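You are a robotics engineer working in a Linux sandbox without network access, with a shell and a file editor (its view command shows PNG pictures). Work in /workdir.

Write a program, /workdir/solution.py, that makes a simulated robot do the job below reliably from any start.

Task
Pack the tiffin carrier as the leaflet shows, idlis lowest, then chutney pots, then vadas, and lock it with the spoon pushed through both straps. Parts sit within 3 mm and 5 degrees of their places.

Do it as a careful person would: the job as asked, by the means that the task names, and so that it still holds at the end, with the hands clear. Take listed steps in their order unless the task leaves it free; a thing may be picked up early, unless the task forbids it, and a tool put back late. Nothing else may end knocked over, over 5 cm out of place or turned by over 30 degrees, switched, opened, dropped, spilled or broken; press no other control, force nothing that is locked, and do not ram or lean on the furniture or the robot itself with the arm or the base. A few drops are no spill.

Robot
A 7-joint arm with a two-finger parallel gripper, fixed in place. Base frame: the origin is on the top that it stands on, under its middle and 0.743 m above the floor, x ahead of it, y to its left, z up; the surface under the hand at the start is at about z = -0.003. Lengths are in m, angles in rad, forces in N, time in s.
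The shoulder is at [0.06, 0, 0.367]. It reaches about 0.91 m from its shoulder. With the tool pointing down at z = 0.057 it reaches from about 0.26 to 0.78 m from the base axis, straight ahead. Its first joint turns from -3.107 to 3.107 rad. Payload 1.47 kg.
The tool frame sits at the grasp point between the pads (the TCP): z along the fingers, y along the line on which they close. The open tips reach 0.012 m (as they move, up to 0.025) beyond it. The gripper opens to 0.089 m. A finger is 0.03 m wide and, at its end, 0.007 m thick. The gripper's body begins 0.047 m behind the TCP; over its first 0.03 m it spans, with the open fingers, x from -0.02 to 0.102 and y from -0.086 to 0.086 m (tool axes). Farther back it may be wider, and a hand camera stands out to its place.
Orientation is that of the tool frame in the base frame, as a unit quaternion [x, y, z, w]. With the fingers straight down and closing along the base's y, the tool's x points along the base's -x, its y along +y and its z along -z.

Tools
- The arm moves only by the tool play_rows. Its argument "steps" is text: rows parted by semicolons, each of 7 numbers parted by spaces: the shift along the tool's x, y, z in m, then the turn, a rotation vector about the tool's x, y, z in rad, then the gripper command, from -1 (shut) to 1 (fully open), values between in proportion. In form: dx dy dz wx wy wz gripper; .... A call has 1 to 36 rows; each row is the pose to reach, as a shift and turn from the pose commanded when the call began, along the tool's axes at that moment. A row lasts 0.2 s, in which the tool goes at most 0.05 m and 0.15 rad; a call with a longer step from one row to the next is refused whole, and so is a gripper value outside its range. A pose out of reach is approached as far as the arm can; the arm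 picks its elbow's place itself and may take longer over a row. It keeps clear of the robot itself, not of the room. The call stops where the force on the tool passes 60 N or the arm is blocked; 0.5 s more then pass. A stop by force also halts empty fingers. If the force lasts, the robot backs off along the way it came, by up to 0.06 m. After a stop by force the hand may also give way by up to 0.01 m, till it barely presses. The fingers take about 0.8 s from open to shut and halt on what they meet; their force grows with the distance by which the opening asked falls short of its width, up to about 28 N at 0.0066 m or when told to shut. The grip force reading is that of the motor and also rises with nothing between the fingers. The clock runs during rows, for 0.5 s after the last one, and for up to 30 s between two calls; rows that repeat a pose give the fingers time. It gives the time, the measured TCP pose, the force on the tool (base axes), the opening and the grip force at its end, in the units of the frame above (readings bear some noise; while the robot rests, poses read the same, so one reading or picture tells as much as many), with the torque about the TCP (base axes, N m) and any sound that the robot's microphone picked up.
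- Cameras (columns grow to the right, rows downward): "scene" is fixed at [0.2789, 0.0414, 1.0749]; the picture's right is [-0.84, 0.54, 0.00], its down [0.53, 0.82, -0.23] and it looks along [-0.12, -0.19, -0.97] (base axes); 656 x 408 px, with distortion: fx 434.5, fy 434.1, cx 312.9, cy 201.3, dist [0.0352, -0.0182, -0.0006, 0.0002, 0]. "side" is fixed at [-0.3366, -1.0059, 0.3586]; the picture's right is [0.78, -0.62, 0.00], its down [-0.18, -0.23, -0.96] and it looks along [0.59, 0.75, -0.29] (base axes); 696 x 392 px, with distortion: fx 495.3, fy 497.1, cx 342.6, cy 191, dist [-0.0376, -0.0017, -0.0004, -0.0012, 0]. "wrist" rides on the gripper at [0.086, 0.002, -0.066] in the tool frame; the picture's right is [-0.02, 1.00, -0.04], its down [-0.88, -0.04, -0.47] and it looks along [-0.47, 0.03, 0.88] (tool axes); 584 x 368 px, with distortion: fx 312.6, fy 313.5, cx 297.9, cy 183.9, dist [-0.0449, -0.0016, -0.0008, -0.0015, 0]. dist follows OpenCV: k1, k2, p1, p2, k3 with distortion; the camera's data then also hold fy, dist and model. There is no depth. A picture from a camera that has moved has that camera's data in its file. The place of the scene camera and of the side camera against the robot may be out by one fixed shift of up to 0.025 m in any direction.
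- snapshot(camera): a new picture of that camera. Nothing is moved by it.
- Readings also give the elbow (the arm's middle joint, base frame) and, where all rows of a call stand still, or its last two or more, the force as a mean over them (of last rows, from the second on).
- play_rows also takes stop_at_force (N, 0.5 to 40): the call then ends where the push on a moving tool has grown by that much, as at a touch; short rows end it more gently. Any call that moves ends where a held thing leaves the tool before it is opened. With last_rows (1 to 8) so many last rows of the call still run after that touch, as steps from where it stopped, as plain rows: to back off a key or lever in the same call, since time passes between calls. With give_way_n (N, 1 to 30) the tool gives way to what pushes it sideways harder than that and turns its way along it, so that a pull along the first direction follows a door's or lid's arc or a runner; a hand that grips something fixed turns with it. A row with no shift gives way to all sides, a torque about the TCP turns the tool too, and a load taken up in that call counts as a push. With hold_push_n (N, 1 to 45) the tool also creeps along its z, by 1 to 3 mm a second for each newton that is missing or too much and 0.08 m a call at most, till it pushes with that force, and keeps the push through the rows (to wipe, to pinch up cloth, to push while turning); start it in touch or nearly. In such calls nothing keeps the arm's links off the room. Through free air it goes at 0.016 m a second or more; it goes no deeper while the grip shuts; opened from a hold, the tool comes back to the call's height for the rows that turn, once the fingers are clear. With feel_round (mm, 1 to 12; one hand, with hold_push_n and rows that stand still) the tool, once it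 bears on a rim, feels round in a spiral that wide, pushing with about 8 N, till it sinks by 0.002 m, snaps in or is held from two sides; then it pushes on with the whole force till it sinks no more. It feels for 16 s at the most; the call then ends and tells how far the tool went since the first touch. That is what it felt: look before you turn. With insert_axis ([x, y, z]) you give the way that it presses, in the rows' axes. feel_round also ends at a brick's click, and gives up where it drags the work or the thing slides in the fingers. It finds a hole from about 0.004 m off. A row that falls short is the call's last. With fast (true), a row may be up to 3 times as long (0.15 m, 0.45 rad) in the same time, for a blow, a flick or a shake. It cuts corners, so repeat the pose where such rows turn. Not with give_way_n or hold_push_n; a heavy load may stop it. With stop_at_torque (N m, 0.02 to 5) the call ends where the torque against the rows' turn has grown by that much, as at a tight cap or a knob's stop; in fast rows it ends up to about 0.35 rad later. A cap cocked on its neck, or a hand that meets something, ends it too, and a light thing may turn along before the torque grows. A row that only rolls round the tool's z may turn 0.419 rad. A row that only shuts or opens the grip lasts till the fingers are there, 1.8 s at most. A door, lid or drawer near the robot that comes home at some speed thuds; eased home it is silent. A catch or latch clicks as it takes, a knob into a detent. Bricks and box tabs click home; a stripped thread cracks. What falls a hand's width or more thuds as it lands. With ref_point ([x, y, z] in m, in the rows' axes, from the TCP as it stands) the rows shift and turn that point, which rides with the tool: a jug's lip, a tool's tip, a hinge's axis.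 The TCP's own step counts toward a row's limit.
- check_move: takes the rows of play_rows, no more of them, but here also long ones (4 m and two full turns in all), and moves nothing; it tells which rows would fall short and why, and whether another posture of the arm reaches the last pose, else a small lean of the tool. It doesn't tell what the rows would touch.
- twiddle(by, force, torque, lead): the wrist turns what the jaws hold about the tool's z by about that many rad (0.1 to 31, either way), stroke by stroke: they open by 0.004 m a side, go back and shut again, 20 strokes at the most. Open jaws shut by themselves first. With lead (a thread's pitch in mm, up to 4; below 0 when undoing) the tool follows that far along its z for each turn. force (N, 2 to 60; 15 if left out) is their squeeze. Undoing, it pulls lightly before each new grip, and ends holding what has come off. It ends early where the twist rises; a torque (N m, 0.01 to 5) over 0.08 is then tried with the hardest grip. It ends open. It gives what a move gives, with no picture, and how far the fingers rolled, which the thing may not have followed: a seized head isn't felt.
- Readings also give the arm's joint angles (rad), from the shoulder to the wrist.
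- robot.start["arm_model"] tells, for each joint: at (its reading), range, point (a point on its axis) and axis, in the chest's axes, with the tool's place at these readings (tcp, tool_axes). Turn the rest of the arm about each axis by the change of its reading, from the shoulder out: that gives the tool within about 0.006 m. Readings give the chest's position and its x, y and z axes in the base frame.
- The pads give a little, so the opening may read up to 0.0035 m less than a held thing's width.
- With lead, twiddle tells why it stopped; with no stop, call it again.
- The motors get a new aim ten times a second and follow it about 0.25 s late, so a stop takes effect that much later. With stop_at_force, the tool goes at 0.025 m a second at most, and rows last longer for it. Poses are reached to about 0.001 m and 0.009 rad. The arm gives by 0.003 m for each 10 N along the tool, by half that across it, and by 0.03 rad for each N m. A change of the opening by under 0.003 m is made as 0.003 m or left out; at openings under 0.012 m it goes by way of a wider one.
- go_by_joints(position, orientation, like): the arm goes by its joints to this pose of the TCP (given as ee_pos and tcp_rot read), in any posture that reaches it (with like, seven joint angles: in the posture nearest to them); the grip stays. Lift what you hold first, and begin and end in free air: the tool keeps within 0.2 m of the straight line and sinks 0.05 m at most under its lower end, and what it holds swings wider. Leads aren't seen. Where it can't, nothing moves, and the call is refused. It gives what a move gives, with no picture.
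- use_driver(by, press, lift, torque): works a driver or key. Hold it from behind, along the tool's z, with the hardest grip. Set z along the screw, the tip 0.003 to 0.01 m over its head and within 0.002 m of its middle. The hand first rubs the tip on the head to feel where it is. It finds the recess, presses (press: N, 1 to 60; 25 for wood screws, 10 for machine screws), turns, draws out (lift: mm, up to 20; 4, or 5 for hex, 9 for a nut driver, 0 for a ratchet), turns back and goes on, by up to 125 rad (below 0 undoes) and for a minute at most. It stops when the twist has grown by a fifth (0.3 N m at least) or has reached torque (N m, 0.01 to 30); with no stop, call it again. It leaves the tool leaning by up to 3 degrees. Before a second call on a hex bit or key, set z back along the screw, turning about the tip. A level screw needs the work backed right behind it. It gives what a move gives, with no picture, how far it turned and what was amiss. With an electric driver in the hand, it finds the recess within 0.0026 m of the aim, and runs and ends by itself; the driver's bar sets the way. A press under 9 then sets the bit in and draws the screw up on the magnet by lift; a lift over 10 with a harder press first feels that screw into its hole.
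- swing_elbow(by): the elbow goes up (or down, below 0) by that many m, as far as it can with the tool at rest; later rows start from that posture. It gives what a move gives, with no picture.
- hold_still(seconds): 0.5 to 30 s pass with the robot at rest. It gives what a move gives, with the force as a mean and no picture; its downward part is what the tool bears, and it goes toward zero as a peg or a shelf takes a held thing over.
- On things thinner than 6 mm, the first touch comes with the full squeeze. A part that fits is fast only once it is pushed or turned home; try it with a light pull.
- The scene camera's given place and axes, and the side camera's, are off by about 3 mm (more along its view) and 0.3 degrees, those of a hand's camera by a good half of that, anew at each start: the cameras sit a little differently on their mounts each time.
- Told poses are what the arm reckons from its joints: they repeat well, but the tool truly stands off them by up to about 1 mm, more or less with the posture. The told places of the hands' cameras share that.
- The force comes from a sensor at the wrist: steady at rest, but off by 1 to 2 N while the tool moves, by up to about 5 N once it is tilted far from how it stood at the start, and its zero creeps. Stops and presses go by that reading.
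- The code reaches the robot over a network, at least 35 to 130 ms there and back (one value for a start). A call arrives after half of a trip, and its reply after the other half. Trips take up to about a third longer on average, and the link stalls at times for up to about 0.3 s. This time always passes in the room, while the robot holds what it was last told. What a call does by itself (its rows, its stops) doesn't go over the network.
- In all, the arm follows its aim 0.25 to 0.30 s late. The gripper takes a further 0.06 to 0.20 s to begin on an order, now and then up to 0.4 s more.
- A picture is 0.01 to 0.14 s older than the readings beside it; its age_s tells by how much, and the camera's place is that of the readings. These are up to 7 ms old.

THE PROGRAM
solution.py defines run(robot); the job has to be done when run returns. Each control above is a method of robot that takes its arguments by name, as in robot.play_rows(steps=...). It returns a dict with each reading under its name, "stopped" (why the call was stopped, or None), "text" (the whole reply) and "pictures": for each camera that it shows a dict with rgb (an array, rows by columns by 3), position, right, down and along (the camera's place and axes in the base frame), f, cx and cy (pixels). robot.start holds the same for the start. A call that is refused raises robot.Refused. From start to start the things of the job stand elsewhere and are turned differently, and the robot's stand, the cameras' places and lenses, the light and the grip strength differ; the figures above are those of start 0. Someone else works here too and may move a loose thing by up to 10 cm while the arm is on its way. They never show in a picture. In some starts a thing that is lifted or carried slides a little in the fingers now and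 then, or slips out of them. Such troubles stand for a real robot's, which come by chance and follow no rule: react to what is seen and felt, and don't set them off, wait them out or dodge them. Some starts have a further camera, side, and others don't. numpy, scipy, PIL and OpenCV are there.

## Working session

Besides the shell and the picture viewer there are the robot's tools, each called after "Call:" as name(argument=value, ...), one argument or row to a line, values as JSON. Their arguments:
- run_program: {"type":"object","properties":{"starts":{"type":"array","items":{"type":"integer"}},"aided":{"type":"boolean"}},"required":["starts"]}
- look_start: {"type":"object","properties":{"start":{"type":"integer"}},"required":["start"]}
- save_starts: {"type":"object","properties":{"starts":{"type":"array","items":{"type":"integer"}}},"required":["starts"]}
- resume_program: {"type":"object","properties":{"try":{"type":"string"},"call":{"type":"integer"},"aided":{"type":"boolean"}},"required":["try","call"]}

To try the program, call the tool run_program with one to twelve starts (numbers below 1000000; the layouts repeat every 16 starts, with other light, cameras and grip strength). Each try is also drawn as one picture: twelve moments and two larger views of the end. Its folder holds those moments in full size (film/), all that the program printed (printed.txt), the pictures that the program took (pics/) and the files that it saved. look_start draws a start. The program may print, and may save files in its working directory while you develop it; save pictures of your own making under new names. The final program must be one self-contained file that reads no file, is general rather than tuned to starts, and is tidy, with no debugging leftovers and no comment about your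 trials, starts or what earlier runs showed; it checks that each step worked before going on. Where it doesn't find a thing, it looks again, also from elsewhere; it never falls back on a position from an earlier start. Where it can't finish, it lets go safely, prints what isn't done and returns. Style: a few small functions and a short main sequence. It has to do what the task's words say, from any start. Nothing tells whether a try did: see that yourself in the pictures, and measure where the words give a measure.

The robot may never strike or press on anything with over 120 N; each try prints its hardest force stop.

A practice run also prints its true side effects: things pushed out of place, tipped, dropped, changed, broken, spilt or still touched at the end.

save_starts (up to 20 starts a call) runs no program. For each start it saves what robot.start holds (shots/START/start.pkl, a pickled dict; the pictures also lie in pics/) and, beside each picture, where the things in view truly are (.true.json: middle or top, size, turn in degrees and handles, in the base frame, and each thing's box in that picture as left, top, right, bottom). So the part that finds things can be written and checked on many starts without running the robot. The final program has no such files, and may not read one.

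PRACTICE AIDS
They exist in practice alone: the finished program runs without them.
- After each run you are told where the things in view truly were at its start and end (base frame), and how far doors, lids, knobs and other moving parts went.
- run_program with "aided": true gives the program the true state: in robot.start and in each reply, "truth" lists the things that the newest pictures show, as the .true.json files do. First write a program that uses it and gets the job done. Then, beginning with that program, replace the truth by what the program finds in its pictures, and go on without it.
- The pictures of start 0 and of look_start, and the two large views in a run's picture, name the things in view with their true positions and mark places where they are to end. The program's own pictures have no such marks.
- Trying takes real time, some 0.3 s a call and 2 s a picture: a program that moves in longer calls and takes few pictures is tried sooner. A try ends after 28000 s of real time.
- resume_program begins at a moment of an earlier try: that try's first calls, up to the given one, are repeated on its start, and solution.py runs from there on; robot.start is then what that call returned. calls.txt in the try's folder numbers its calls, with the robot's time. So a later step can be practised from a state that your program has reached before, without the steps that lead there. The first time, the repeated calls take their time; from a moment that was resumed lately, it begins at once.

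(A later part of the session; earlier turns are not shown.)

```bash
cd /workdir && wc -l src/*.py && cat mk && cat src/motion.py
```

```text
  134 src/aided1.py
  128 src/bench.py
   52 src/dbg.py
   10 src/exp.py
  261 src/motion.py
  101 src/shapes.py
  204 src/task.py
  270 src/vision.py
 1160 total
#!/bin/bash
cd /workdir/src; cat motion.py shapes.py vision.py bench.py "$@" > ../solution.py; python3 -m py_compile ../solution.py
import contextlib
import itertools
from collections import namedtuple

import cv2
import numpy as np
from scipy.spatial.transform import Rotation

MM = 0.001
UP = np.array([0.0, 0.0, 1.0])
FLAT = np.array([1.0, 1.0, 0.0])
OPEN = 0.089
HAND = 0.247
CLEAR_Z = 0.25
TRAVEL_Z = 0.33

Pose = namedtuple("Pose", "p yaw lean")


class Trouble(Exception):
    """A step did not work."""


def unit(degrees):
    a = np.radians(degrees)
    return np.stack([np.cos(a), np.sin(a), np.zeros_like(a)], -1)


def heading(v):
    return np.degrees(np.arctan2(v[..., 1], v[..., 0]))


def wrap(degrees, period=360.0):
    return (degrees + period / 2) % period - period / 2


def span(v):
    """Horizontal length."""
    return np.hypot(v[..., 0], v[..., 1])


def turn(yaw):
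    return np.array([unit(yaw), unit(yaw + 90), UP]).T


def tool_axes(pose):
    """The hand's camera looks toward yaw; lean tips the top of the hand the same way."""
    u, c, s = unit(pose.yaw), np.cos(np.radians(pose.lean)), np.sin(np.radians(pose.lean))
    return np.array([s * UP - c * u, unit(pose.yaw + 90), -c * UP - s * u]).T


def shifted(pose, by):
    return pose._replace(p=pose.p + by)


def at_height(pose, z):
    return pose._replace(p=pose.p * FLAT + z * UP)


def between(a, b, step):
    """Poses along the straight way from a to b."""
    way, spin, tip = b.p - a.p, wrap(b.yaw - a.yaw), b.lean - a.lean
    n = int(max(np.linalg.norm(way) / step, np.hypot(spin, tip) / 7)) + 1
    return [Pose(a.p + k * way, a.yaw + k * spin, a.lean + k * tip) for k in np.arange(1, n + 1) / n]


def tip_depth(gap):
    """How far the fingertips stand beyond the TCP."""
    return np.sqrt(0.055 ** 2 - (gap / 2 - 0.009) ** 2) - 0.030


def hand_boxes(gap, shut):
    """Lower and upper corners of boxes (tool axes, y mirrored) that hold the hand between two openings."""
    g, i, t = gap / 2 / MM, shut / 2 / MM, tip_depth(shut) / MM
    boxes = np.array([
        [-12.5, i, t - 42, 12.5, g + 7.5, t], [-15.7, i, t - 42, 15.7, g + 7.5, t - 2],  # fingers
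        [-8, i, t - 42, 8, g + 14, t - 9], [-15, 0, -70, 15, g + 14, t - 39],
        [-8, 0, -70, 8, g + 20, t - 42], [-8, 0, -70, 8, g + 28, t - 49],  # links
        [-8, 0, -85, 8, g + 36, t - 56], [-8, 0, -70, 8, g + 47, t - 63],
        [-23, 0, -150, 23, 51, -47], [-29, 0, -150, 29, 38, -55], [-38, 0, -150, 38, 20, -90],  # body
        [-61, 0, -120, 0, 16, -83], [0, 0, -128, 85, 9, -85], [70, 0, -106, 115, 20, -58],  # box, stalk, camera
        [-42, 0, -330, 42, 28, -150], [-28, 0, -330, 28, 57, -152]])  # wrist
    return boxes[:, :3] * MM, boxes[:, 3:] * MM


def clearances(pose, boxes, points):
    """Least distance from the points to each box of the hand."""
    q = (points - pose.p) @ tool_axes(pose)
    q[:, 1] = abs(q[:, 1])
    q = q[(abs(q[:, 0] - 0.02) < 0.1) & (q[:, 1] < 0.1)].T
    out = [np.maximum(low[:, None] - v, v - high[:, None]) for low, high, v in zip(boxes[0].T, boxes[1].T, q)]
    return np.maximum(np.maximum(out[0], out[1]), out[2]).min(1, initial=0.02)


class Arm:
    def __init__(self, robot):
        self.robot, self.last = robot, robot.start
        self.model = {key: np.array(value) for key, value in robot.start["arm_model"].items()}
        self.chest = np.array(robot.start["chest position"])
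        self.shoulder = self.chest + self.model["point"][0]
        self.opening, self.keep_off = OPEN, 0.28

    @property
    def p(self):
        return np.array(self.last["ee_pos"])

    @property
    def axes(self):
        return Rotation.from_quat(self.last["tcp_rot"]).as_matrix()

    @property
    def pose(self):
        axes = self.axes
        return Pose(self.p, heading(axes[:, 1]) - 90, np.degrees(np.arctan2(axes[2, 0], -axes[2, 2])))

    @property
    def gap(self):
        return self.last["finger_gap"]

    def holding(self):
        return self.gap > 1.5 * MM and self.last["finger_force"] > 1.0

    def bearing(self, p):
        return heading(p - self.shoulder)

    def stretch(self, pose):
        """Distance from the shoulder to the wrist; the arm is straight at 0.648."""
        z = tool_axes(pose)[:, 2]
        v = pose.p - HAND * z - self.shoulder
        return np.hypot(v @ z, np.linalg.norm(v - (v @ z) * z) - 0.076)

    def twist(self, pose):
        """Angle of the last joint with the elbow up, in degrees."""
        return wrap(180 + self.bearing(pose.p - HAND * tool_axes(pose)[:, 2]) - pose.yaw)

    def strain(self, pose):
        """How awkward a pose is for the arm: 0 if easy, 10 or more if hardly within reach."""
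        radius = span(pose.p - HAND * tool_axes(pose)[:, 2] - self.shoulder)
        free_twist = 80 if span(pose.p - self.shoulder) < 0.23 else 150
        stretch, twist = max(self.stretch(pose), self.stretch(shifted(pose, 0.1 * UP))), abs(self.twist(pose))
        excess = [(0.22 - radius) * 60, (0.2 - radius) * 600, (stretch - 0.625) * 1000,
                  (twist - free_twist) / 30, (twist - 150) / 3, twist / 900]
        return np.maximum(excess, 0).sum()

    def forward(self, joints):
        """The tool's place and axes, and each joint's point and axis."""
        m, rot, shift, points, axes = self.model, np.eye(3), self.chest, [], []
        turns = Rotation.from_rotvec(m["axis"] * (joints - m["at"])[:, None]).as_matrix()
        for point, axis, step in zip(m["point"], m["axis"], turns):
            points.append(rot @ point + shift)
            axes.append(rot @ axis)
            shift, rot = shift + rot @ (point - step @ point), rot @ step
        return rot @ m["tcp"] + shift, rot @ m["tool_axes"].T, np.array(points), np.array(axes)

    def solve(self, pose, elbow, joints):
        """Joint angles near the given ones for a pose, with the elbow so far to the side."""
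        goal = tool_axes(pose)
        side = unit(self.bearing(pose.p - HAND * goal[:, 2]) + 90)
        for _ in range(25):
            p, rot, points, axes = self.forward(joints)
            error = np.r_[pose.p - p, Rotation.from_matrix(goal @ rot.T).as_rotvec(),
                          elbow - (points[3] - self.shoulder) @ side if elbow else -joints[2]]
            if abs(error).max() < MM:
                break
            last = np.cross(axes, points[3] - points) @ side * (np.arange(7) < 3) if elbow else np.eye(7)[2]
            jac = np.c_[np.cross(axes, p - points), axes, last].T
            joints = joints + np.clip(jac.T @ np.linalg.solve(jac @ jac.T + 1e-4 * np.eye(7), error), -0.3, 0.3)
        return joints

    def postures(self, gate, way):
        """Joint angles at the gate, those first that leave the joints most room along the way from there."""
        seed = np.array([np.radians(self.bearing(gate.p)), 0, 0, 2, 0, 1.1, np.radians(self.twist(gate))])
        found = []
        for elbow in (0, 0.16, -0.16):
            track = [self.solve(gate, elbow, self.solve(gate, 0, seed))]
            for a, b in zip([gate] + way, way):
                for pose in between(a, b, 0.06):
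                    track.append(self.solve(pose, elbow, track[-1]))
            low, high = self.model["range"].T
            room = min(np.min(track - low), np.min(high - track), 0.3)
            found.append((abs(elbow) / 10 - room, track[0]))
        return [joints for _, joints in sorted(found, key=lambda f: f[0])]

    def rows(self, poses):
        p, axes = self.p, self.axes
        rows = [[*(q.p - p) @ axes, *Rotation.from_matrix(axes.T @ tool_axes(q)).as_rotvec(),
                 self.opening / OPEN * 2 - 1] for q in poses]
        return ";".join(" ".join(f"{v:.5f}" for v in row) for row in rows)

    def note(self, reply):
        """Keeps a move's readings; tells whether it ended early at a touch ("touch") or for no cause ("again")."""
        self.last = reply
        why = reply["stopped"] or ""
        if "left the tool" in why:
            self.rest()
            if not self.holding():
                raise Trouble("it slipped out of the fingers")
            return "again"
        if "as much as was asked" in why:
            return "touch"
        if why or any(key.startswith("out of reach") for key in reply):
            raise Trouble(why or "out of reach")

    def move(self, goal, step=0.025, **options):
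        """Goes in a straight line; tells whether a touch ended it."""
        for _ in range(20):
            poses = between(self.pose, goal, step)
            ended = self.note(self.robot.play_rows(steps=self.rows(poses[:36]), **options))
            if ended == "touch" or not ended and len(poses) <= 36:
                return bool(ended)
        raise Trouble("the arm does not get there")

    def gate(self, pose):
        """A pose high over the table from which the given one is reached."""
        out = unit(self.bearing(pose.p))
        pose = shifted(at_height(pose, max(pose.p[2], TRAVEL_Z)), max(self.keep_off - span(pose.p - self.shoulder), 0) * out)
        while self.stretch(pose) > 0.61:
            pose = shifted(pose, -0.01 * out)
        return pose

    def travel(self, goal, *then):
        """Goes high over the table to the goal, in a posture that also reaches the poses after it."""
        if self.p[2] < CLEAR_Z and span(self.p - self.shoulder) < 0.28:
            self.move(at_height(self.pose, CLEAR_Z))
        if np.linalg.norm(self.gate(self.pose).p - self.p) > 0.01:
            self.move(self.gate(self.pose))
        gate, way = self.gate(goal), [goal]
        if goal.p[2] < CLEAR_Z and span(goal.p - self.shoulder) < 0.28:
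            way.insert(0, at_height(goal, CLEAR_Z))
        for joints in self.postures(gate, way + list(then)):
            if self.swing(gate, joints) and self.reaches(way + list(then)):
                for pose in way:
                    if np.linalg.norm(pose.p - self.p) > 0.003:
                        self.move(pose)
                return
        raise Trouble("out of reach")

    def reaches(self, way):
        poses = [q for a, b in zip([self.pose] + way, way) for q in between(a, b, 0.025)]
        return "would fall short" not in self.robot.check_move(steps=self.rows(poses[:36]))

    def swing(self, pose, joints):
        """Goes by the joints; tells whether there was a way."""
        try:
            for _ in range(5):
                if not self.note(self.robot.go_by_joints(
                        position=pose.p.tolist(), like=joints.tolist(),
                        orientation=Rotation.from_matrix(tool_axes(pose)).as_quat().tolist())):
                    return True
        except self.robot.Refused:
            pass
        return False

    def grip(self, opening):
        self.opening = opening
        self.last = self.robot.play_rows(steps=f"0 0 0 0 0 0 {opening / OPEN * 2 - 1:.5f}")

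    def rest(self, seconds=0.5):
        """Stands still; returns the mean force."""
        self.last = self.robot.hold_still(seconds=seconds)
        return np.array(self.last.get("mean force", self.last["force"]))
```

```bash
cd /workdir && cat src/shapes.py && cat src/vision.py
```

```text
# Shapes are in nominal millimetres from the middle of a thing's foot; the true scale is measured.
# An edge is a set of rows: point, direction, the half widths of its rounding, and the side it is seen from.
BOTH, NEAR, FAR = 0, 1, -1
BINS = 12
RED, BROWN, PALE, DARK, LIGHT, GREEN, HOLE, PRINT = range(BINS, BINS + 8)
Shape = namedtuple("Shape", "edges patches body")


def ring(r, z, n=48, side=BOTH, rounding=(0, 0), x=0, squash=1.0):
    out, along = unit(np.arange(n) * 360 / n), unit(np.arange(n) * 360 / n + 90) * [1, squash, 1]
    return np.c_[r * out * [1, squash, 1] + [x, 0, z], along / span(along)[:, None], np.tile([*rounding, side], (n, 1))]


def line(a, b, n, side=BOTH, rounding=(0, 0)):
    way = np.subtract(b, a)
    return np.c_[a + (np.arange(n)[:, None] + 0.5) / n * way,
                 np.tile([*way / np.linalg.norm(way), *rounding, side], (n, 1))]


def box(x0, x1, y, z, nx, ny, side=BOTH):
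    corners = [(x0, -y, z), (x1, -y, z), (x1, y, z), (x0, y, z), (x0, -y, z)]
    return np.vstack([line(a, b, n, side) for a, b, n in zip(corners, corners[1:], (nx, ny, nx, ny))])


def twice(*edges):
    """The edges and their copies half a turn round."""
    edges = np.vstack(edges)
    return np.vstack([edges, edges * [-1, -1, 1, -1, -1, 1, 1, 1, 1]])


def open_fingers(grow):
    """Their outline as the hand's camera sees it, in the tool's axes."""
    tip, far, side = 10.2 + 1.5 * grow, -14.9 - 1.5 * grow, 51.9 + grow
    one = np.vstack([line((-10, 44.8, tip), (10, 44.8, tip), 10), line((far, 44.8, 4), (far, 44.8, -18), 8),
                     line((15.7, side, 5), (15.7, side, -4), 8), line((14.5, 47, tip), (14.5, 50, tip), 6)])
    return np.vstack([one, one * [1, -1, 1, 1, -1, 1, 1, 1, 1]])


def shape(edges, patches=(), body=()):
    patches = [np.c_[edge[:, :3], np.full(len(edge), colour)] for colour, edge in patches]
    return Shape(np.vstack(edges), np.vstack([np.zeros((0, 4)), *patches]), np.vstack(body or edges)[:, :3])


BASE = np.vstack([ring(67.3, 3.5), ring(61.2, 8.5, 32), ring(58, 4.5, 32, FAR)])
BOWL = ring(23, 14, 40, squash=17 / 23)
GRIP = twice(line((-34, 0, 42), (34, 0, 42), 12, rounding=(7, 7)), line((36, -5, 44), (36, 5, 44), 3))
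ROUND = {"tin": (60, 46), "lid": (62, 9), "idli": (21, 17), "vada": (23, 16), "pot": (23, 30)}
SHAPES = {
    "tin": shape([ring(62, 45.2, rounding=(0.2, 0.8)), ring(58.5, 45.5, 24), ring(58.4, 6, 32, FAR), ring(61.5, 6.5, 32, NEAR)],
                 body=[ring(r, z, 100) for r in (58.5, 62) for z in (46, 34, 22)]),
    "lid": shape([ring(62.1, 8.3, 64), ring(14.3, 25.5, 24)], body=[ring(62, 9, 100), ring(14, 28, 24)]),
    "base": shape([BASE], [(GREEN, ring(73, 0, 12))]),
    "frame": shape([BASE, twice(*[line((x, y, 20), (x, y, 169), 10) for x in (64.5, 67.5) for y in (-11, 11)],
                                *[line((x, -5, 175), (x, 5, 175), 4) for x in (64.5, 67.5)])],
                   body=[twice(*[line((x, y, 0), (x, y, 178), 30) for x in (64.5, 67.5) for y in (-11, 0, 11)]),
                         ring(67, 4, 80), ring(61, 10, 80)]),
    "idli": shape([ring(10, 10, 32, rounding=(11, 9))], [(PALE, ring(11, 18, 10))],
                  [ring(21, 10, 36), ring(20, 15, 36), ring(16, 18, 24), ring(8, 20, 12)]),
    "vada": shape([ring(14, 10, 32, rounding=(10, 10))], [(BROWN, ring(15, 19, 12)), (HOLE, ring(1, 14, 6))],
                  [ring(24, 10, 36), ring(22.5, 15, 36), ring(16, 20, 24)]),
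    "pot": shape([ring(22.5, 26.8, 32, rounding=(0.5, 3.2))], [(RED, ring(15, 30, 12)), (RED, ring(2, 30, 6))],
                 [ring(23, z, 36) for z in (30, 20, 10)] + [ring(12, 30, 16)]),
    "handle": shape([box(-74, 74, 16.25, 3, 14, 5), twice(box(63.2, 68.8, 12.3, 4, 1, 4)), GRIP],
                    [(DARK, line((-33, 0, 42), (33, 0, 42), 15))],
                    [box(-74, 74, 16, 4, 30, 8), box(-42, 42, 7, 47, 20, 3), box(-52, 52, 9, 25, 20, 4)]),
    "spoon": shape([BOWL, line((-180, -4.5, 13), (-25, -4.5, 13), 24),
                    line((-25, 4.5, 13), (-180, 4.5, 13), 24)],
                   body=[BOWL, box(-189, -23, 4.5, 15, 40, 2)]),
    "bowl": shape([BOWL]),
    "grip": shape([GRIP], [(DARK, line((-33, 0, 42), (33, 0, 42), 16))]),
    "fingers": shape([open_fingers(0)], [(DARK, open_fingers(-0.8)), (LIGHT, open_fingers(0.8))]),
    "rim": shape([line((x, -100, 12), (x, 100, 12), 20) for x in (0, -4)],
                 [(GREEN, line((12, -100, 0), (12, 100, 0), 10)), (PALE, line((-3, -100, 12), (-3, 100, 12), 10))]),
    "leaflet": shape([line((0, -200, 2), (0, 200, 2), 20)],
                     [(GREEN, line((-12, -215, 0), (-12, 215, 0), 20))] +
                     [(GREEN, line((0, y, 0), (40, y, 0), 10)) for y in (-240, 240)] +
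                     [(PRINT, line((z / 2, -215, z), (z / 2, 215, z), 20)) for z in (8, 60, 120)],
                     [line((z / 2 - 5, -240, z), (z / 2 - 5, 240, z), 30) for z in range(0, 300, 15)]),
}
ANY = np.zeros(1)
TELLS = {  # the part to look for, its turns, the turns of the whole, the least score
    "pot": ("pot", ANY, ANY, 0.45), "vada": ("vada", ANY, ANY, 0.48), "idli": ("idli", ANY, ANY, 0.52),
    "tin": ("tin", ANY, ANY, 0.22), "lid": ("lid", ANY, ANY, 0.27),
    "frame": ("base", ANY, np.arange(0, 180, 2.0), 0.3),
    "handle": ("grip", np.arange(0, 180, 10.0), np.arange(0, 180, 2.0), 0.3),
    "spoon": ("bowl", np.arange(0, 180, 20.0), np.arange(0, 360, 1.5), 0.35)}


class Thing:
    def __init__(self, kind, p, yaw=0.0, score=0.0):
        self.kind, self.p, self.axes, self.score = kind, np.array(p, float), turn(yaw), score

    @property
    def yaw(self):
        return heading(self.axes[:, 0])

    @property
    def tilt(self):
        return np.degrees(np.arccos(min(self.axes[2, 2], 1)))


def ramp(value, low, high):
    return np.clip((value - low) / (high - low), 0, 1)


def sample(image, pixels):
    pixels = pixels.astype(np.float32)
    return cv2.remap(image, pixels[..., 0], pixels[..., 1], cv2.INTER_LINEAR, borderMode=cv2.BORDER_REPLICATE)


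class View:
    """A picture without its distortion, with maps of its edges by direction and of its colours."""

    def __init__(self, picture, arm, mount):
        self.lens = np.array([[picture["f"], 0, picture["cx"]],
                              [0, picture.get("fy", picture["f"]), picture["cy"]], [0, 0, 1]])
        height, width = picture["rgb"].shape[:2]
        dist = np.array(picture.get("dist", np.zeros(5)), float)
        maps = cv2.initUndistortRectifyMap(self.lens, dist, None, self.lens, (width, height), cv2.CV_32FC1)
        rgb = cv2.remap(np.asarray(picture["rgb"], np.uint8), *maps, cv2.INTER_CUBIC, borderMode=cv2.BORDER_REPLICATE)
        self.rgb = cv2.GaussianBlur(rgb.astype(np.float32), (0, 0), 0.7)
        self.tone = np.sqrt(self.rgb + 10)
        u, _, v = np.linalg.svd([picture["right"], picture["down"], picture["along"]])
        self.told = np.array(picture["position"]), u @ v
        self.tcp, self.tool = arm.p, arm.axes
        self.remount(mount)
        self.clear = np.pad(np.ones((height - 6, width - 6), np.uint8), 3)
        self.mask_hand(arm)
        self.maps = (np.concatenate([self.edge_maps(), self.colour_maps()]) * 100).astype(np.int8)

    def remount(self, mount):
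        """Corrects the told place and axes by a shift and a turn along the tool's axes."""
        self.p = self.told[0] + self.tool @ mount[:3]
        self.matrix = self.lens @ Rotation.from_rotvec(self.tool @ mount[3:]).apply(self.told[1])

    def project(self, points):
        q = (points - self.p) @ self.matrix.T
        return q[..., :2] / np.maximum(q[..., 2:], MM)

    def mask_hand(self, arm):
        for low, high in list(zip(*hand_boxes(arm.gap, arm.gap)))[:7]:
            corners = np.array(list(itertools.product(*zip(np.maximum(low, [-1, arm.gap / 2, -1]) - MM, high + MM))))
            for mirror in ([1, 1, 1], [1, -1, 1]):
                hull = cv2.convexHull(self.project(arm.p + corners * mirror @ self.tool.T).astype(np.int32))
                cv2.fillConvexPoly(self.clear, hull, 0)

    def edge_maps(self):
        gx, gy = (cv2.Scharr(self.tone, cv2.CV_32F, i, 1 - i, scale=1 / 32) for i in (1, 0))
        a, b = (gx * gx - gy * gy).sum(2), (2 * gx * gy).sum(2)
        size = np.sqrt(np.hypot(a, b))
        ridge = size / np.hypot(cv2.dilate(size, np.ones((3, 3))), 2.5 * np.median(size) + 0.01)
        normal = np.arctan2(b, a) / 2
        fits = [np.sin(normal - np.float32(k * np.pi / BINS)) ** 2 for k in range(BINS)]
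        return [ridge ** 2 * ((fit * fit) ** 2 - 0.27) / 0.73 for fit in fits]

    def colour_maps(self):
        r, g, b = cv2.split(self.rgb + 10)
        top, warm = np.maximum(np.maximum(r, g), b), (r - g) / (r + g)
        vivid = 1 - np.minimum(np.minimum(r, g), b) / top
        light = top / np.median(top)
        pale = ramp(vivid, 0.5, 0.35) * ramp(warm, -0.09, -0.04) * ramp(light, 0.5, 1.2)
        return [ramp(warm, 0.22, 0.36),
                ramp(warm, 0.08, 0.15) * ramp(warm, 0.48, 0.33) * ramp((g - b) / r, 0.03, 0.15),
                pale,
                ramp(light, 0.85, 0.6) * ramp(vivid, 0.4, 0.25),
                ramp(light, 0.55, 0.75),
                ramp(warm, -0.03, -0.07),
                ramp(r / cv2.dilate(r, np.ones((15, 15))), 0.85, 0.6) * ramp(warm, -0.15, 0),
                ramp(cv2.erode(r, np.ones((25, 25))) / r, 0.9, 0.7) * pale]

    def cells(self, x, y):
        """Flat indices of pixels; those outside fall on the masked border."""
        height, width = self.clear.shape
        return np.clip(y + 0.5, 0, height - 1).astype(np.int32) * width + np.clip(x + 0.5, 0, width - 1).astype(np.int32)

    def shows(self, p, margin=0.0):
        x, y, z = self.matrix @ (p - self.p)
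        height, width = self.clear.shape
        pad = 1.5 * margin * self.lens[0, 0]
        return z > 0.02 and -pad < x < width * z + pad and -pad < y < height * z + pad

    def misfit(self, points, way, reach):
        """For outline points: how many pixels off the nearest edge lies, pixels per metre of shift, and a weight."""
        normal, pixels = way[:, ::-1] * [-1, 1], self.project(points)
        steps = np.arange(-reach - 1, reach + 1.01, 0.25)
        across = pixels[:, None] + steps[:, None] * normal[:, None]
        profile = sum(sample(self.tone, across + k * way[:, None]) for k in (-1.5, 0, 1.5)) / 3
        slope = cv2.GaussianBlur(np.linalg.norm(profile[:, 4:] - profile[:, :-4], axis=2), (5, 1), 1.2)
        before, mid, after, steps = slope[:, 1:-3], slope[:, 2:-2], slope[:, 3:-1], steps[4:-4]
        peaks = mid * (mid >= before) * (mid > after)
        best = np.argmax(np.sqrt(peaks) * np.exp(-0.7 * (steps / reach) ** 2), 1)
        strength = peaks[np.arange(len(best)), best]
        rates = np.stack([((self.project(points + d) - pixels) * normal).sum(1) for d in np.eye(3) * 1e-5], 1) / 1e-5
        return steps[best], rates, ramp(strength, 0.08, 0.4) * self.clear.take(self.cells(*pixels.T))


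def robust_step(jacobian, errors, weights, offset, spread):
    """The change that best explains pixel errors, for unknowns that are offset from a guess of known spread."""
    step = np.zeros(len(spread))
    for width in (2.0, 1.0, 0.7, 0.5):
        weighted = jacobian.T * weights / (1 + ((errors - jacobian @ step) / width) ** 2)
        step = np.linalg.solve(weighted @ jacobian + np.diag(spread ** -2.0), weighted @ errors - offset / spread ** 2)
    return step


def square(half, step):
    ticks = np.arange(-round(half / step), round(half / step) + 1) * step
    return np.array([(x, y, 0) for x in ticks for y in ticks])


class Eyes:
    """Finds things by laying their shapes over the hand camera's pictures."""

    def __init__(self, arm):
        self.arm, self.scale, self.mount, self.things = arm, MM, np.zeros(6), []

    def all(self, *kinds):
        return [thing for thing in self.things if thing.kind in kinds]

    def look(self):
        self.arm.rest()
        return View(self.arm.robot.snapshot(camera="wrist")["pictures"]["wrist"], self.arm, self.mount)

    def look_round(self, p):
        """Three pictures from high above a point."""
        views = []
        for side, back, lean in ((80, 0.06, 0), (180, 0.0, 20), (280, 0.06, 0)):
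            yaw = self.arm.bearing(p) + side
            with contextlib.suppress(Trouble):
                self.arm.travel(self.arm.gate(Pose(p - back * unit(yaw), yaw, lean)))
                views.append(self.look())
        return views

    def place(self, thing, points):
        return thing.p + np.asarray(points) * (MM if thing.kind in ("leaflet", "fingers") else self.scale) @ thing.axes.T

    def local(self, thing, points):
        return (points - thing.p) @ thing.axes / self.scale

    def hidden(self, points, thing, view):
        """Which of a thing's points lie behind other round things."""
        hidden = np.zeros(len(points), bool)
        for other in self.things:
            if other is not thing and other.kind in ROUND and span(other.p - thing.p) < 0.25:
                radius, height = ROUND[other.kind]
                q, eye = self.local(other, points), self.local(other, view.p)
                within = (span(q) < radius) & (q[:, 2] > 3)
                for z in (6, height / 2, height):
                    crossing = q + (eye - q) * (z - q[:, 2:]) / (eye[2] - q[:, 2:])
                    hidden |= (q[:, 2] < z) & ((span(crossing) < radius) != within)
        return hidden

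    def outline(self, thing, view):
        """The points of a thing's edges that face the camera, and their directions in the picture."""
        edges = SHAPES[thing.kind].edges
        points, along, up = self.place(thing, edges[:, :3]), edges[:, 3:6] @ thing.axes.T, thing.axes[:, 2]
        out = np.cross(along, up)
        facing, above = ((view.p - points) * out).sum(1), (view.p - points) @ up
        a, b = edges[:, 6:8].T * self.scale
        graze = np.arctan2(-b * facing, a * above)
        points = points + (a * np.cos(graze))[:, None] * out + (b * np.sin(graze))[:, None] * up
        shown = (edges[:, 8] == BOTH) | (edges[:, 8] * facing > 0.08 * above)
        if thing in self.things:
            shown &= ~self.hidden(points, thing, view)
        points, along = points[shown], along[shown]
        way = view.project(points + along * MM / 10) - view.project(points)
        return points, way / (span(way)[:, None] + 1e-12)

    def match(self, thing, views, shifts=np.zeros((1, 3))):
        """How well the pictures show the thing at each shift, from 0 to about 1."""
        edges, patches, _ = SHAPES[thing.kind]
        found, seen = np.zeros((2, len(shifts)))
        for view in views:
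            points, way = self.outline(thing, view)
            layers = np.r_[np.round(heading(way) / 180 * BINS) % BINS, patches[:, 3]].astype(np.int32)
            points = np.vstack([points, self.place(thing, patches[:, :3])])
            x, y, z = map(np.add.outer, np.float32(view.matrix @ shifts.T), np.float32(view.matrix @ (points - view.p).T))
            z = np.maximum(z, 1e-6)
            cells = view.cells(x / z, y / z)
            clear = view.clear.take(cells) | (thing.kind == "fingers")
            found += (view.maps.take(cells + layers * view.clear.size) * clear).sum(1) / 100
            seen += clear.sum(1)
        return found / (seen + 0.15 * (len(edges) + len(patches)))

    def fit(self, things, views, spread, reaches=(3, 2, 1.5), calibrate=False):
        """Fits things to the edges, and with calibrate the camera's mount and the scale, too.

        The spread tells how far they may shift (mm, level and up) and turn (degrees, tilt and yaw)."""
        own = np.repeat(np.r_[np.multiply(spread[:2], MM), np.radians(spread[2:])], [2, 1, 2, 1])
        spread = np.r_[np.repeat([0.3 * MM, 0.02 * MM, 0.004, 0.05], [2, 1, 3, 1]) * calibrate, np.tile(own, len(things))] + 1e-8
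        offset = np.zeros(len(spread))
        for reach in reaches:
            rows = [np.zeros((0, len(spread) + 2))]
            for (k, thing), view in itertools.product(enumerate(things), views):
                points, way = self.outline(thing, view)
                if view.clear.take(view.cells(*view.project(points).T)).any():
                    errors, rates, weights = view.misfit(points, way, reach)
                    rows.append(np.c_[-rates @ view.tool, np.cross(rates, points - view.p) @ view.tool,
                                      ((points - thing.p) * rates).sum(1),
                                      np.kron(np.eye(len(things))[k], np.c_[rates, np.cross(points - thing.p, rates)]),
                                      errors, weights])
            rows = np.vstack(rows)
            step = robust_step(rows[:, :-2], rows[:, -2], rows[:, -1], offset, spread)
            offset += step
            for thing, own in zip(things, step[7:].reshape(-1, 6)):
                thing.p, thing.axes = thing.p + own[:3], Rotation.from_rotvec(own[3:]).as_matrix() @ thing.axes
            if calibrate:
                self.mount, self.scale = self.mount + step[:6], self.scale * (1 + step[6])
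                for view in views:
                    view.remount(self.mount)
        for thing in things:
            thing.score = self.match(thing, views)[0]

    def search(self, kind, views, centre, radius, step=0.003, yaws=(0.0,), keep=1, apart=0.03):
        """The likeliest places, well apart, for a thing of this kind within a radius of the centre."""
        shifts, found = square(min(radius, 15 * step), step), []
        for tile in centre + square(radius, 31 * step):
            showing = [view for view in views if view.shows(tile, 25 * step)]
            for yaw in yaws if showing and span(tile - centre) < radius + 15 * step else ():
                scores = self.match(Thing(kind, tile, yaw), showing, shifts)
                for _ in range(min(keep, 3)):
                    best = scores.argmax()
                    found.append(Thing(kind, tile + shifts[best], yaw, scores[best]))
                    scores = scores * (span(shifts - shifts[best]) > apart)
        return best_apart(found, keep, apart)

    def covers(self, thing, p):
        """Whether a known thing takes up this place."""
        q = self.local(thing, p)
        if thing.kind in ROUND:
            return span(q) < ROUND[thing.kind][0] + 8 and -8 < q[2] < (4 if thing.kind == "tin" else 12)
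        return q[0] > 0 and abs(q[1]) < 300 if thing.kind == "leaflet" else thing.kind == "spoon" and span(q) < 25

    def find(self, kind, views, centre, radius, count=1):
        """Up to so many things of a kind that are not yet known: first by a telling part, then by the whole shape."""
        part, coarse, fine, least = TELLS[kind]
        found = []
        for guess in self.search(part, views, centre, radius, yaws=coarse, keep=count + 10):
            if not any(self.covers(other, guess.p) for other in self.things):
                found += self.search(kind, views, guess.p, 0.004, 0.002, fine)
                self.fit(found[-1:], views, (5, 3, 0, 5))
        return best_apart([thing for thing in found if thing.score > least], count, 0.03)

    def find_mount(self, views):
        """Measures where the camera sits by the outline of the open fingers."""
        shifts = np.array(list(itertools.product(np.arange(-7, 7.1, 0.5) * MM, repeat=3)))
        scores, fingers = 0, Thing("fingers", UP)
        for view in views:
            fingers.p, fingers.axes = view.tcp, view.tool
            scores = scores + self.match(fingers, [view], shifts @ view.tool.T)
        self.mount[:3] -= shifts[np.argsort(scores)[-8:]].mean(0)
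        for view in views:
            view.remount(self.mount)

    def find_tray(self, views, centre):
        """The four rims of the tray round a point."""
        trays, steps = [], np.arange(0.04, 0.26, 0.001)[:, None]
        for yaws in np.arange(90)[:, None] + [0.0, 90, 180, 270]:
            scores = [self.match(Thing("rim", centre, yaw), views, steps * unit(yaw)) for yaw in yaws]
            trays.append([Thing("rim", centre + steps[s.argmax()] * unit(yaw), yaw, s.max()) for s, yaw in zip(scores, yaws)])
        return max(trays, key=lambda rims: sum(rim.score for rim in rims))


def best_apart(things, keep, apart):
    kept = []
    for thing in sorted(things, key=lambda t: -t.score):
        if len(kept) < keep and all(span(thing.p - other.p) > apart for other in kept):
            kept.append(thing)
    return kept
```

```bash
cd /workdir && cat src/bench.py && cat src/dbg.py && cat lg
```

```text
COUNTS = {"pot": 3, "vada": 3, "tin": 3, "frame": 1, "lid": 1, "handle": 1, "spoon": 1, "idli": 4}
STAND = np.vstack([box(-147, 147, 141, z, 40, 40) for z in (45, 65, 85, 100)] +
                  [ring(80, z, 24, x=60) for z in range(100, 450, 25)])[:, :3] * MM


class Bench(Eyes):
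    """Where everything on the table is."""

    def __init__(self, arm):
        super().__init__(arm)
        self.table, self.trays, self.packed = 0.0, [], []

    @property
    def frame(self):
        return self.all("frame")[0]

    def middle(self, *kinds):
        return np.mean([thing.p for thing in self.all(*kinds)], 0) * FLAT + self.table * UP

    def missing(self):
        return [kind for kind, count in COUNTS.items() if len(self.all(kind)) < count]

    def add(self, kinds, views, centre, radius):
        """Adds what is missing of these kinds and shows in the views."""
        for kind in kinds:
            if kind in self.missing():
                self.things += self.find(kind, views, centre + 2 * MM * UP, radius, COUNTS[kind] - len(self.all(kind)))

    def calibrate(self, views):
        for _ in range(2):
            self.fit(self.all(*COUNTS), views, (5, 5, 0, 2), calibrate=True)
        if self.all("pot", "tin"):
            self.table = np.median([thing.p[2] for thing in self.all("pot", "tin")]) - 4 * MM

    def survey(self):
        """Looks from above where the scene camera points, then above the trays, then round about."""
        camera = self.arm.robot.start["pictures"]["scene"]
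        aim = camera["position"] - np.multiply(camera["along"], camera["position"][2] / camera["along"][2])
        self.arm.grip(OPEN)
        views = self.look_round(aim)
        self.find_mount(views)
        spots = []
        for kinds in (("pot", "vada"), ("tin", "frame")):
            self.add(kinds, views, aim + self.table * UP, 0.55)
            spots.append(self.middle(kinds[0]) if self.all(kinds[0]) else 2 * aim - np.mean([aim] + spots, 0))
            views += self.look_round(spots[-1])
            self.calibrate(views)
        nearer = -0.12 * unit(self.arm.bearing(aim))
        for spot in spots + [aim]:
            self.take_stock(views, aim + self.table * UP)
            if not self.missing():
                return
            views += self.look_round(spot + nearer)
        raise Trouble("not found: " + ", ".join(self.missing()))

    def take_stock(self, views, centre):
        self.things = []
        self.add(("pot", "vada", "tin", "frame"), views, centre, 0.55)
        self.calibrate(views)
        if self.all("frame") and self.all("pot") and self.all("tin"):
            food, tins = self.middle("pot", "vada"), self.middle("tin")
            self.things += self.search("leaflet", views, self.middle("frame"), 0.3, 0.01, np.arange(0, 360, 3.0))
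            self.add(("spoon",), views, food, 0.2)
            self.add(COUNTS, views, centre, 0.55)
            self.calibrate(views)
            self.trays = [self.find_tray(views, p) for p in (food, tins)]

    def obstacles(self, near, skip):
        """Points on all that the hand could touch near a place."""
        others = [thing for thing in self.things if thing is not skip]
        points = [STAND] + [self.place(thing, SHAPES[thing.kind].body) for thing in others]
        for rims in self.trays:
            along = np.vstack([self.place(rim, line((x, -250, 13), (x, 250, 13), 100)[:, :3]) for rim in rims for x in (0, -6)])
            points.append(along[np.all([self.local(rim, along)[:, 0] < 1 for rim in rims], 0)])
        points = np.vstack(points)
        return points[span(points - near) < 0.07 + 3 * np.maximum(points[:, 2] - near[2], 0) + 0.06 * (skip.kind == "tin")]

    def track(self, thing, views, radius=0.006, spread=(3, 1.5, 0, 2), least=0.6):
        """Follows a thing that should be about where it was; tells whether it is."""
        p, axes = thing.p, thing.axes
        shifts = square(radius, MM)
        thing.p = p + shifts[np.argmax(self.match(thing, views[-1:], shifts) - 8 * span(shifts))]
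        self.fit([thing], views, spread)
        thing.score = self.match(thing, views[-1:])[0]
        found = thing.score > least * TELLS[thing.kind][3]
        log('track' if found else 'LOST', thing, 'by', np.round((thing.p - p) / MM, 1), true_of(thing))  #DBG
        if not found:
            thing.p, thing.axes = p, axes
        return found

    def track_carrier(self, views):
        """Follows the frame with all that is in it."""
        frame = self.frame
        p, axes = frame.p, frame.axes
        found = self.track(frame, views, spread=(3, 1, 0, 1), least=0.4)
        self.carry_along(p, axes)
        for tin in [thing for thing in self.packed if thing.kind in ("tin", "lid")][-1:]:
            self.track(tin, views, 0.002, (2, 1, 0, 0), 0.4)
        return found

    def carry_along(self, p, axes):
        for thing in self.packed:
            thing.p = self.frame.p + self.frame.axes @ ((thing.p - p) @ axes)
            thing.axes = self.frame.axes @ axes.T @ thing.axes

    def target(self, kind, place):
        """Where a thing's foot is to end."""
        tins = [thing for thing in self.packed if thing.kind == "tin"]
        play = (tins[-1].p - self.frame.p) * FLAT if tins and kind in ROUND else 0
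        return self.place(self.frame, place) + 0.7 * play

    def find_again(self, thing, spots):
        """Looks round above each spot till the thing is found."""
        self.things.remove(thing)
        levels = [self.table + 2 * MM] + [tin.p[2] + 6 * self.scale for tin in self.packed if tin.kind == "tin"][-1:]
        try:
            for spot in spots:
                views = self.look_round(spot)
                found = [t for z in levels for t in self.find(thing.kind, views, spot * FLAT + z * UP, 0.22)]
                log('find_again', found)  #DBG
                if found:
                    vars(thing).update(vars(max(found, key=lambda t: t.score)))
                    return
        finally:
            self.things.append(thing)
        raise Trouble(f"the {thing.kind} is not to be found")


import pickle, time, traceback
_log = open('log.txt', 'w', buffering=1)
np.set_printoptions(precision=4, suppress=True, linewidth=200)
def log(*a): print(*a, file=_log)
class Spy:
    def __init__(s, r): s.r = r; s.start = r.start; s.Refused = r.Refused; s.n = 0; s.k = 0; s.last = r.start; s.truth = r.start.get('truth'); pickle.dump(dict(r.start), open('start.pkl', 'wb'))
    def __getattr__(s, name):
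        def f(**kw):
            s.k += 1
            try: o = getattr(s.r, name)(**kw)
            except s.Refused as e:
                s.k -= 1; log('   #%d REFUSED' % s.k, name, e); raise
            if o.get('truth'): s.truth = o['truth']
            if name == 'snapshot':
                c = dict(o['pictures'][kw['camera']]); l = s.last
                c.update(ee=l['ee_pos'], rot=l['tcp_rot'], truth=o.get('truth'), q=l['joint angles'], gap=l['finger_gap'], cam=kw['camera'], call=s.k)
                pickle.dump(c, open('s%03d.pkl' % s.n, 'wb')); log('   #%d snap s%03d' % (s.k, s.n)); s.n += 1
            elif 'ee_pos' in o:
                s.last = o; A = Rotation.from_quat(o['tcp_rot']).as_matrix()
                log('   #%d' % s.k, name[:4], kw['steps'].count(';') + 1 if 'steps' in kw else '', *['%s=%s' % (k[:7], v) for k, v in kw.items() if k not in ('steps', 'seconds', 'like', 'position', 'orientation')], 't%.0f' % o['time_s'], np.round(np.array(o['ee_pos']) * 1000, 1),
                    'y%.1f l%.1f r%.1f' % (wrap(heading(A[:, 1]) - 90), np.degrees(np.arctan2(A[2, 0], -A[2, 2])), np.degrees(A[2, 1])), 'F', o.get('mean force', o['force']), 'M', o['moment'], 'g%.1f/%.1f' % (o['finger_gap'] * 1000, o['finger_force']),
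                    *(['q', np.round(o['joint angles'], 1)] if name != 'hold_still' else []), o['stopped'] or '', *[k for k in o if k.startswith(('out of', 'sound', 'hear'))], *[l for l in o['text'].split('\n') if 'thud' in l or 'click' in l])
            else: log('   #%d' % s.k, name, o['text'][:300])
            return o
        return f
_run = run
def run(robot):
    global SPY
    SPY = Spy(robot); t = time.process_time()
    try: _run(SPY)
    except Exception: log(traceback.format_exc()); print(traceback.format_exc()[-600:])
    log('cpu', time.process_time() - t)
Thing.__repr__ = lambda s: '%s%s y%.1f t%.1f s%.2f' % (s.kind, np.round(s.p * 1000, 1), s.yaw, s.tilt, s.score)
def true_of(t):
    c = [(np.array([*q['centre'][:2], q['foot_top_z'][0]]), q) for q in SPY.truth or [] if q['name'].split()[-1] == t.kind]
    if not c: return 'no truth'
    p, q = min(c, key=lambda c: np.linalg.norm(c[0] - t.p))
    return 'ERR %s tilt%s' % (np.round((t.p - p) * 1000, 1), q['tilt']) + (' dyaw%.1f' % wrap(t.yaw - q['yaw'], 180) if t.kind in ('frame', 'handle') else '')
def report(b):
    SPY.truth = SPY.start.get('truth')
    for t in b.things: log('stock', t, true_of(t))
    log('scale', b.scale * 1000, [q['size'][2] / .175 for q in SPY.truth or [] if 'frame' in q['name']], 'table', b.table, 'mount', b.mount * 1000, [[round(r.score, 2) for r in t] for t in b.trays])
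    pickle.dump(dict(things=[vars(t) for t in b.things], trays=[[vars(r) for r in t] for t in b.trays], scale=b.scale, mount=b.mount, table=b.table), open('bench.pkl', 'wb'))
def result(b, t, place, off):
    T = SPY.truth or []; f = [q for q in T if 'frame' in q['name']]; s = ''
    if f and t.kind != 'spoon':
        f = f[0]; yaw = b.frame.yaw + wrap(f['yaw'] - b.frame.yaw, 180); goal = np.array([*f['centre'][:2], f['foot_top_z'][0]]) + turn(yaw) @ place * f['size'][2] / 175
        c = [(np.array([*q['centre'][:2], q['foot_top_z'][0]]) - goal, q['tilt']) for q in T if q['name'].split()[-1] == t.kind]
        if c: d, tilt = min(c, key=lambda c: np.linalg.norm(c[0])); s = 'TRUE %s %.1f tilt%s' % (np.round(d * 1000, 1), np.linalg.norm(d) * 1000, tilt)
    log('RESULT', t.kind, 'seen', np.round(off * 1000, 1), '%.1f' % (np.linalg.norm(off) * 1000), s)
#!/bin/bash
# lg run [from to]: brief log, or full log between call numbers
f=$(ls -d /workdir/runs/$1*|head -1)/log.txt
if [ -z "$2" ]; then grep -E "^[^ ]|stopped|out of|heard|REFUSED" $f | sed -E 's/ M \[[^]]*\]//; s/; the commanded pose is now the measured one//; s/ +/ /g' | cut -c1-${W:-200}
else awk -v a=$2 -v b=$3 '{if(match($0,/^   #[0-9]+/)) k=substr($0,5)+0; if(k>=a&&k<=b)print}' $f | sed -E 's/; the commanded pose is now the measured one//; s/ +/ /g' | cut -c1-${W:-220}; fi
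```

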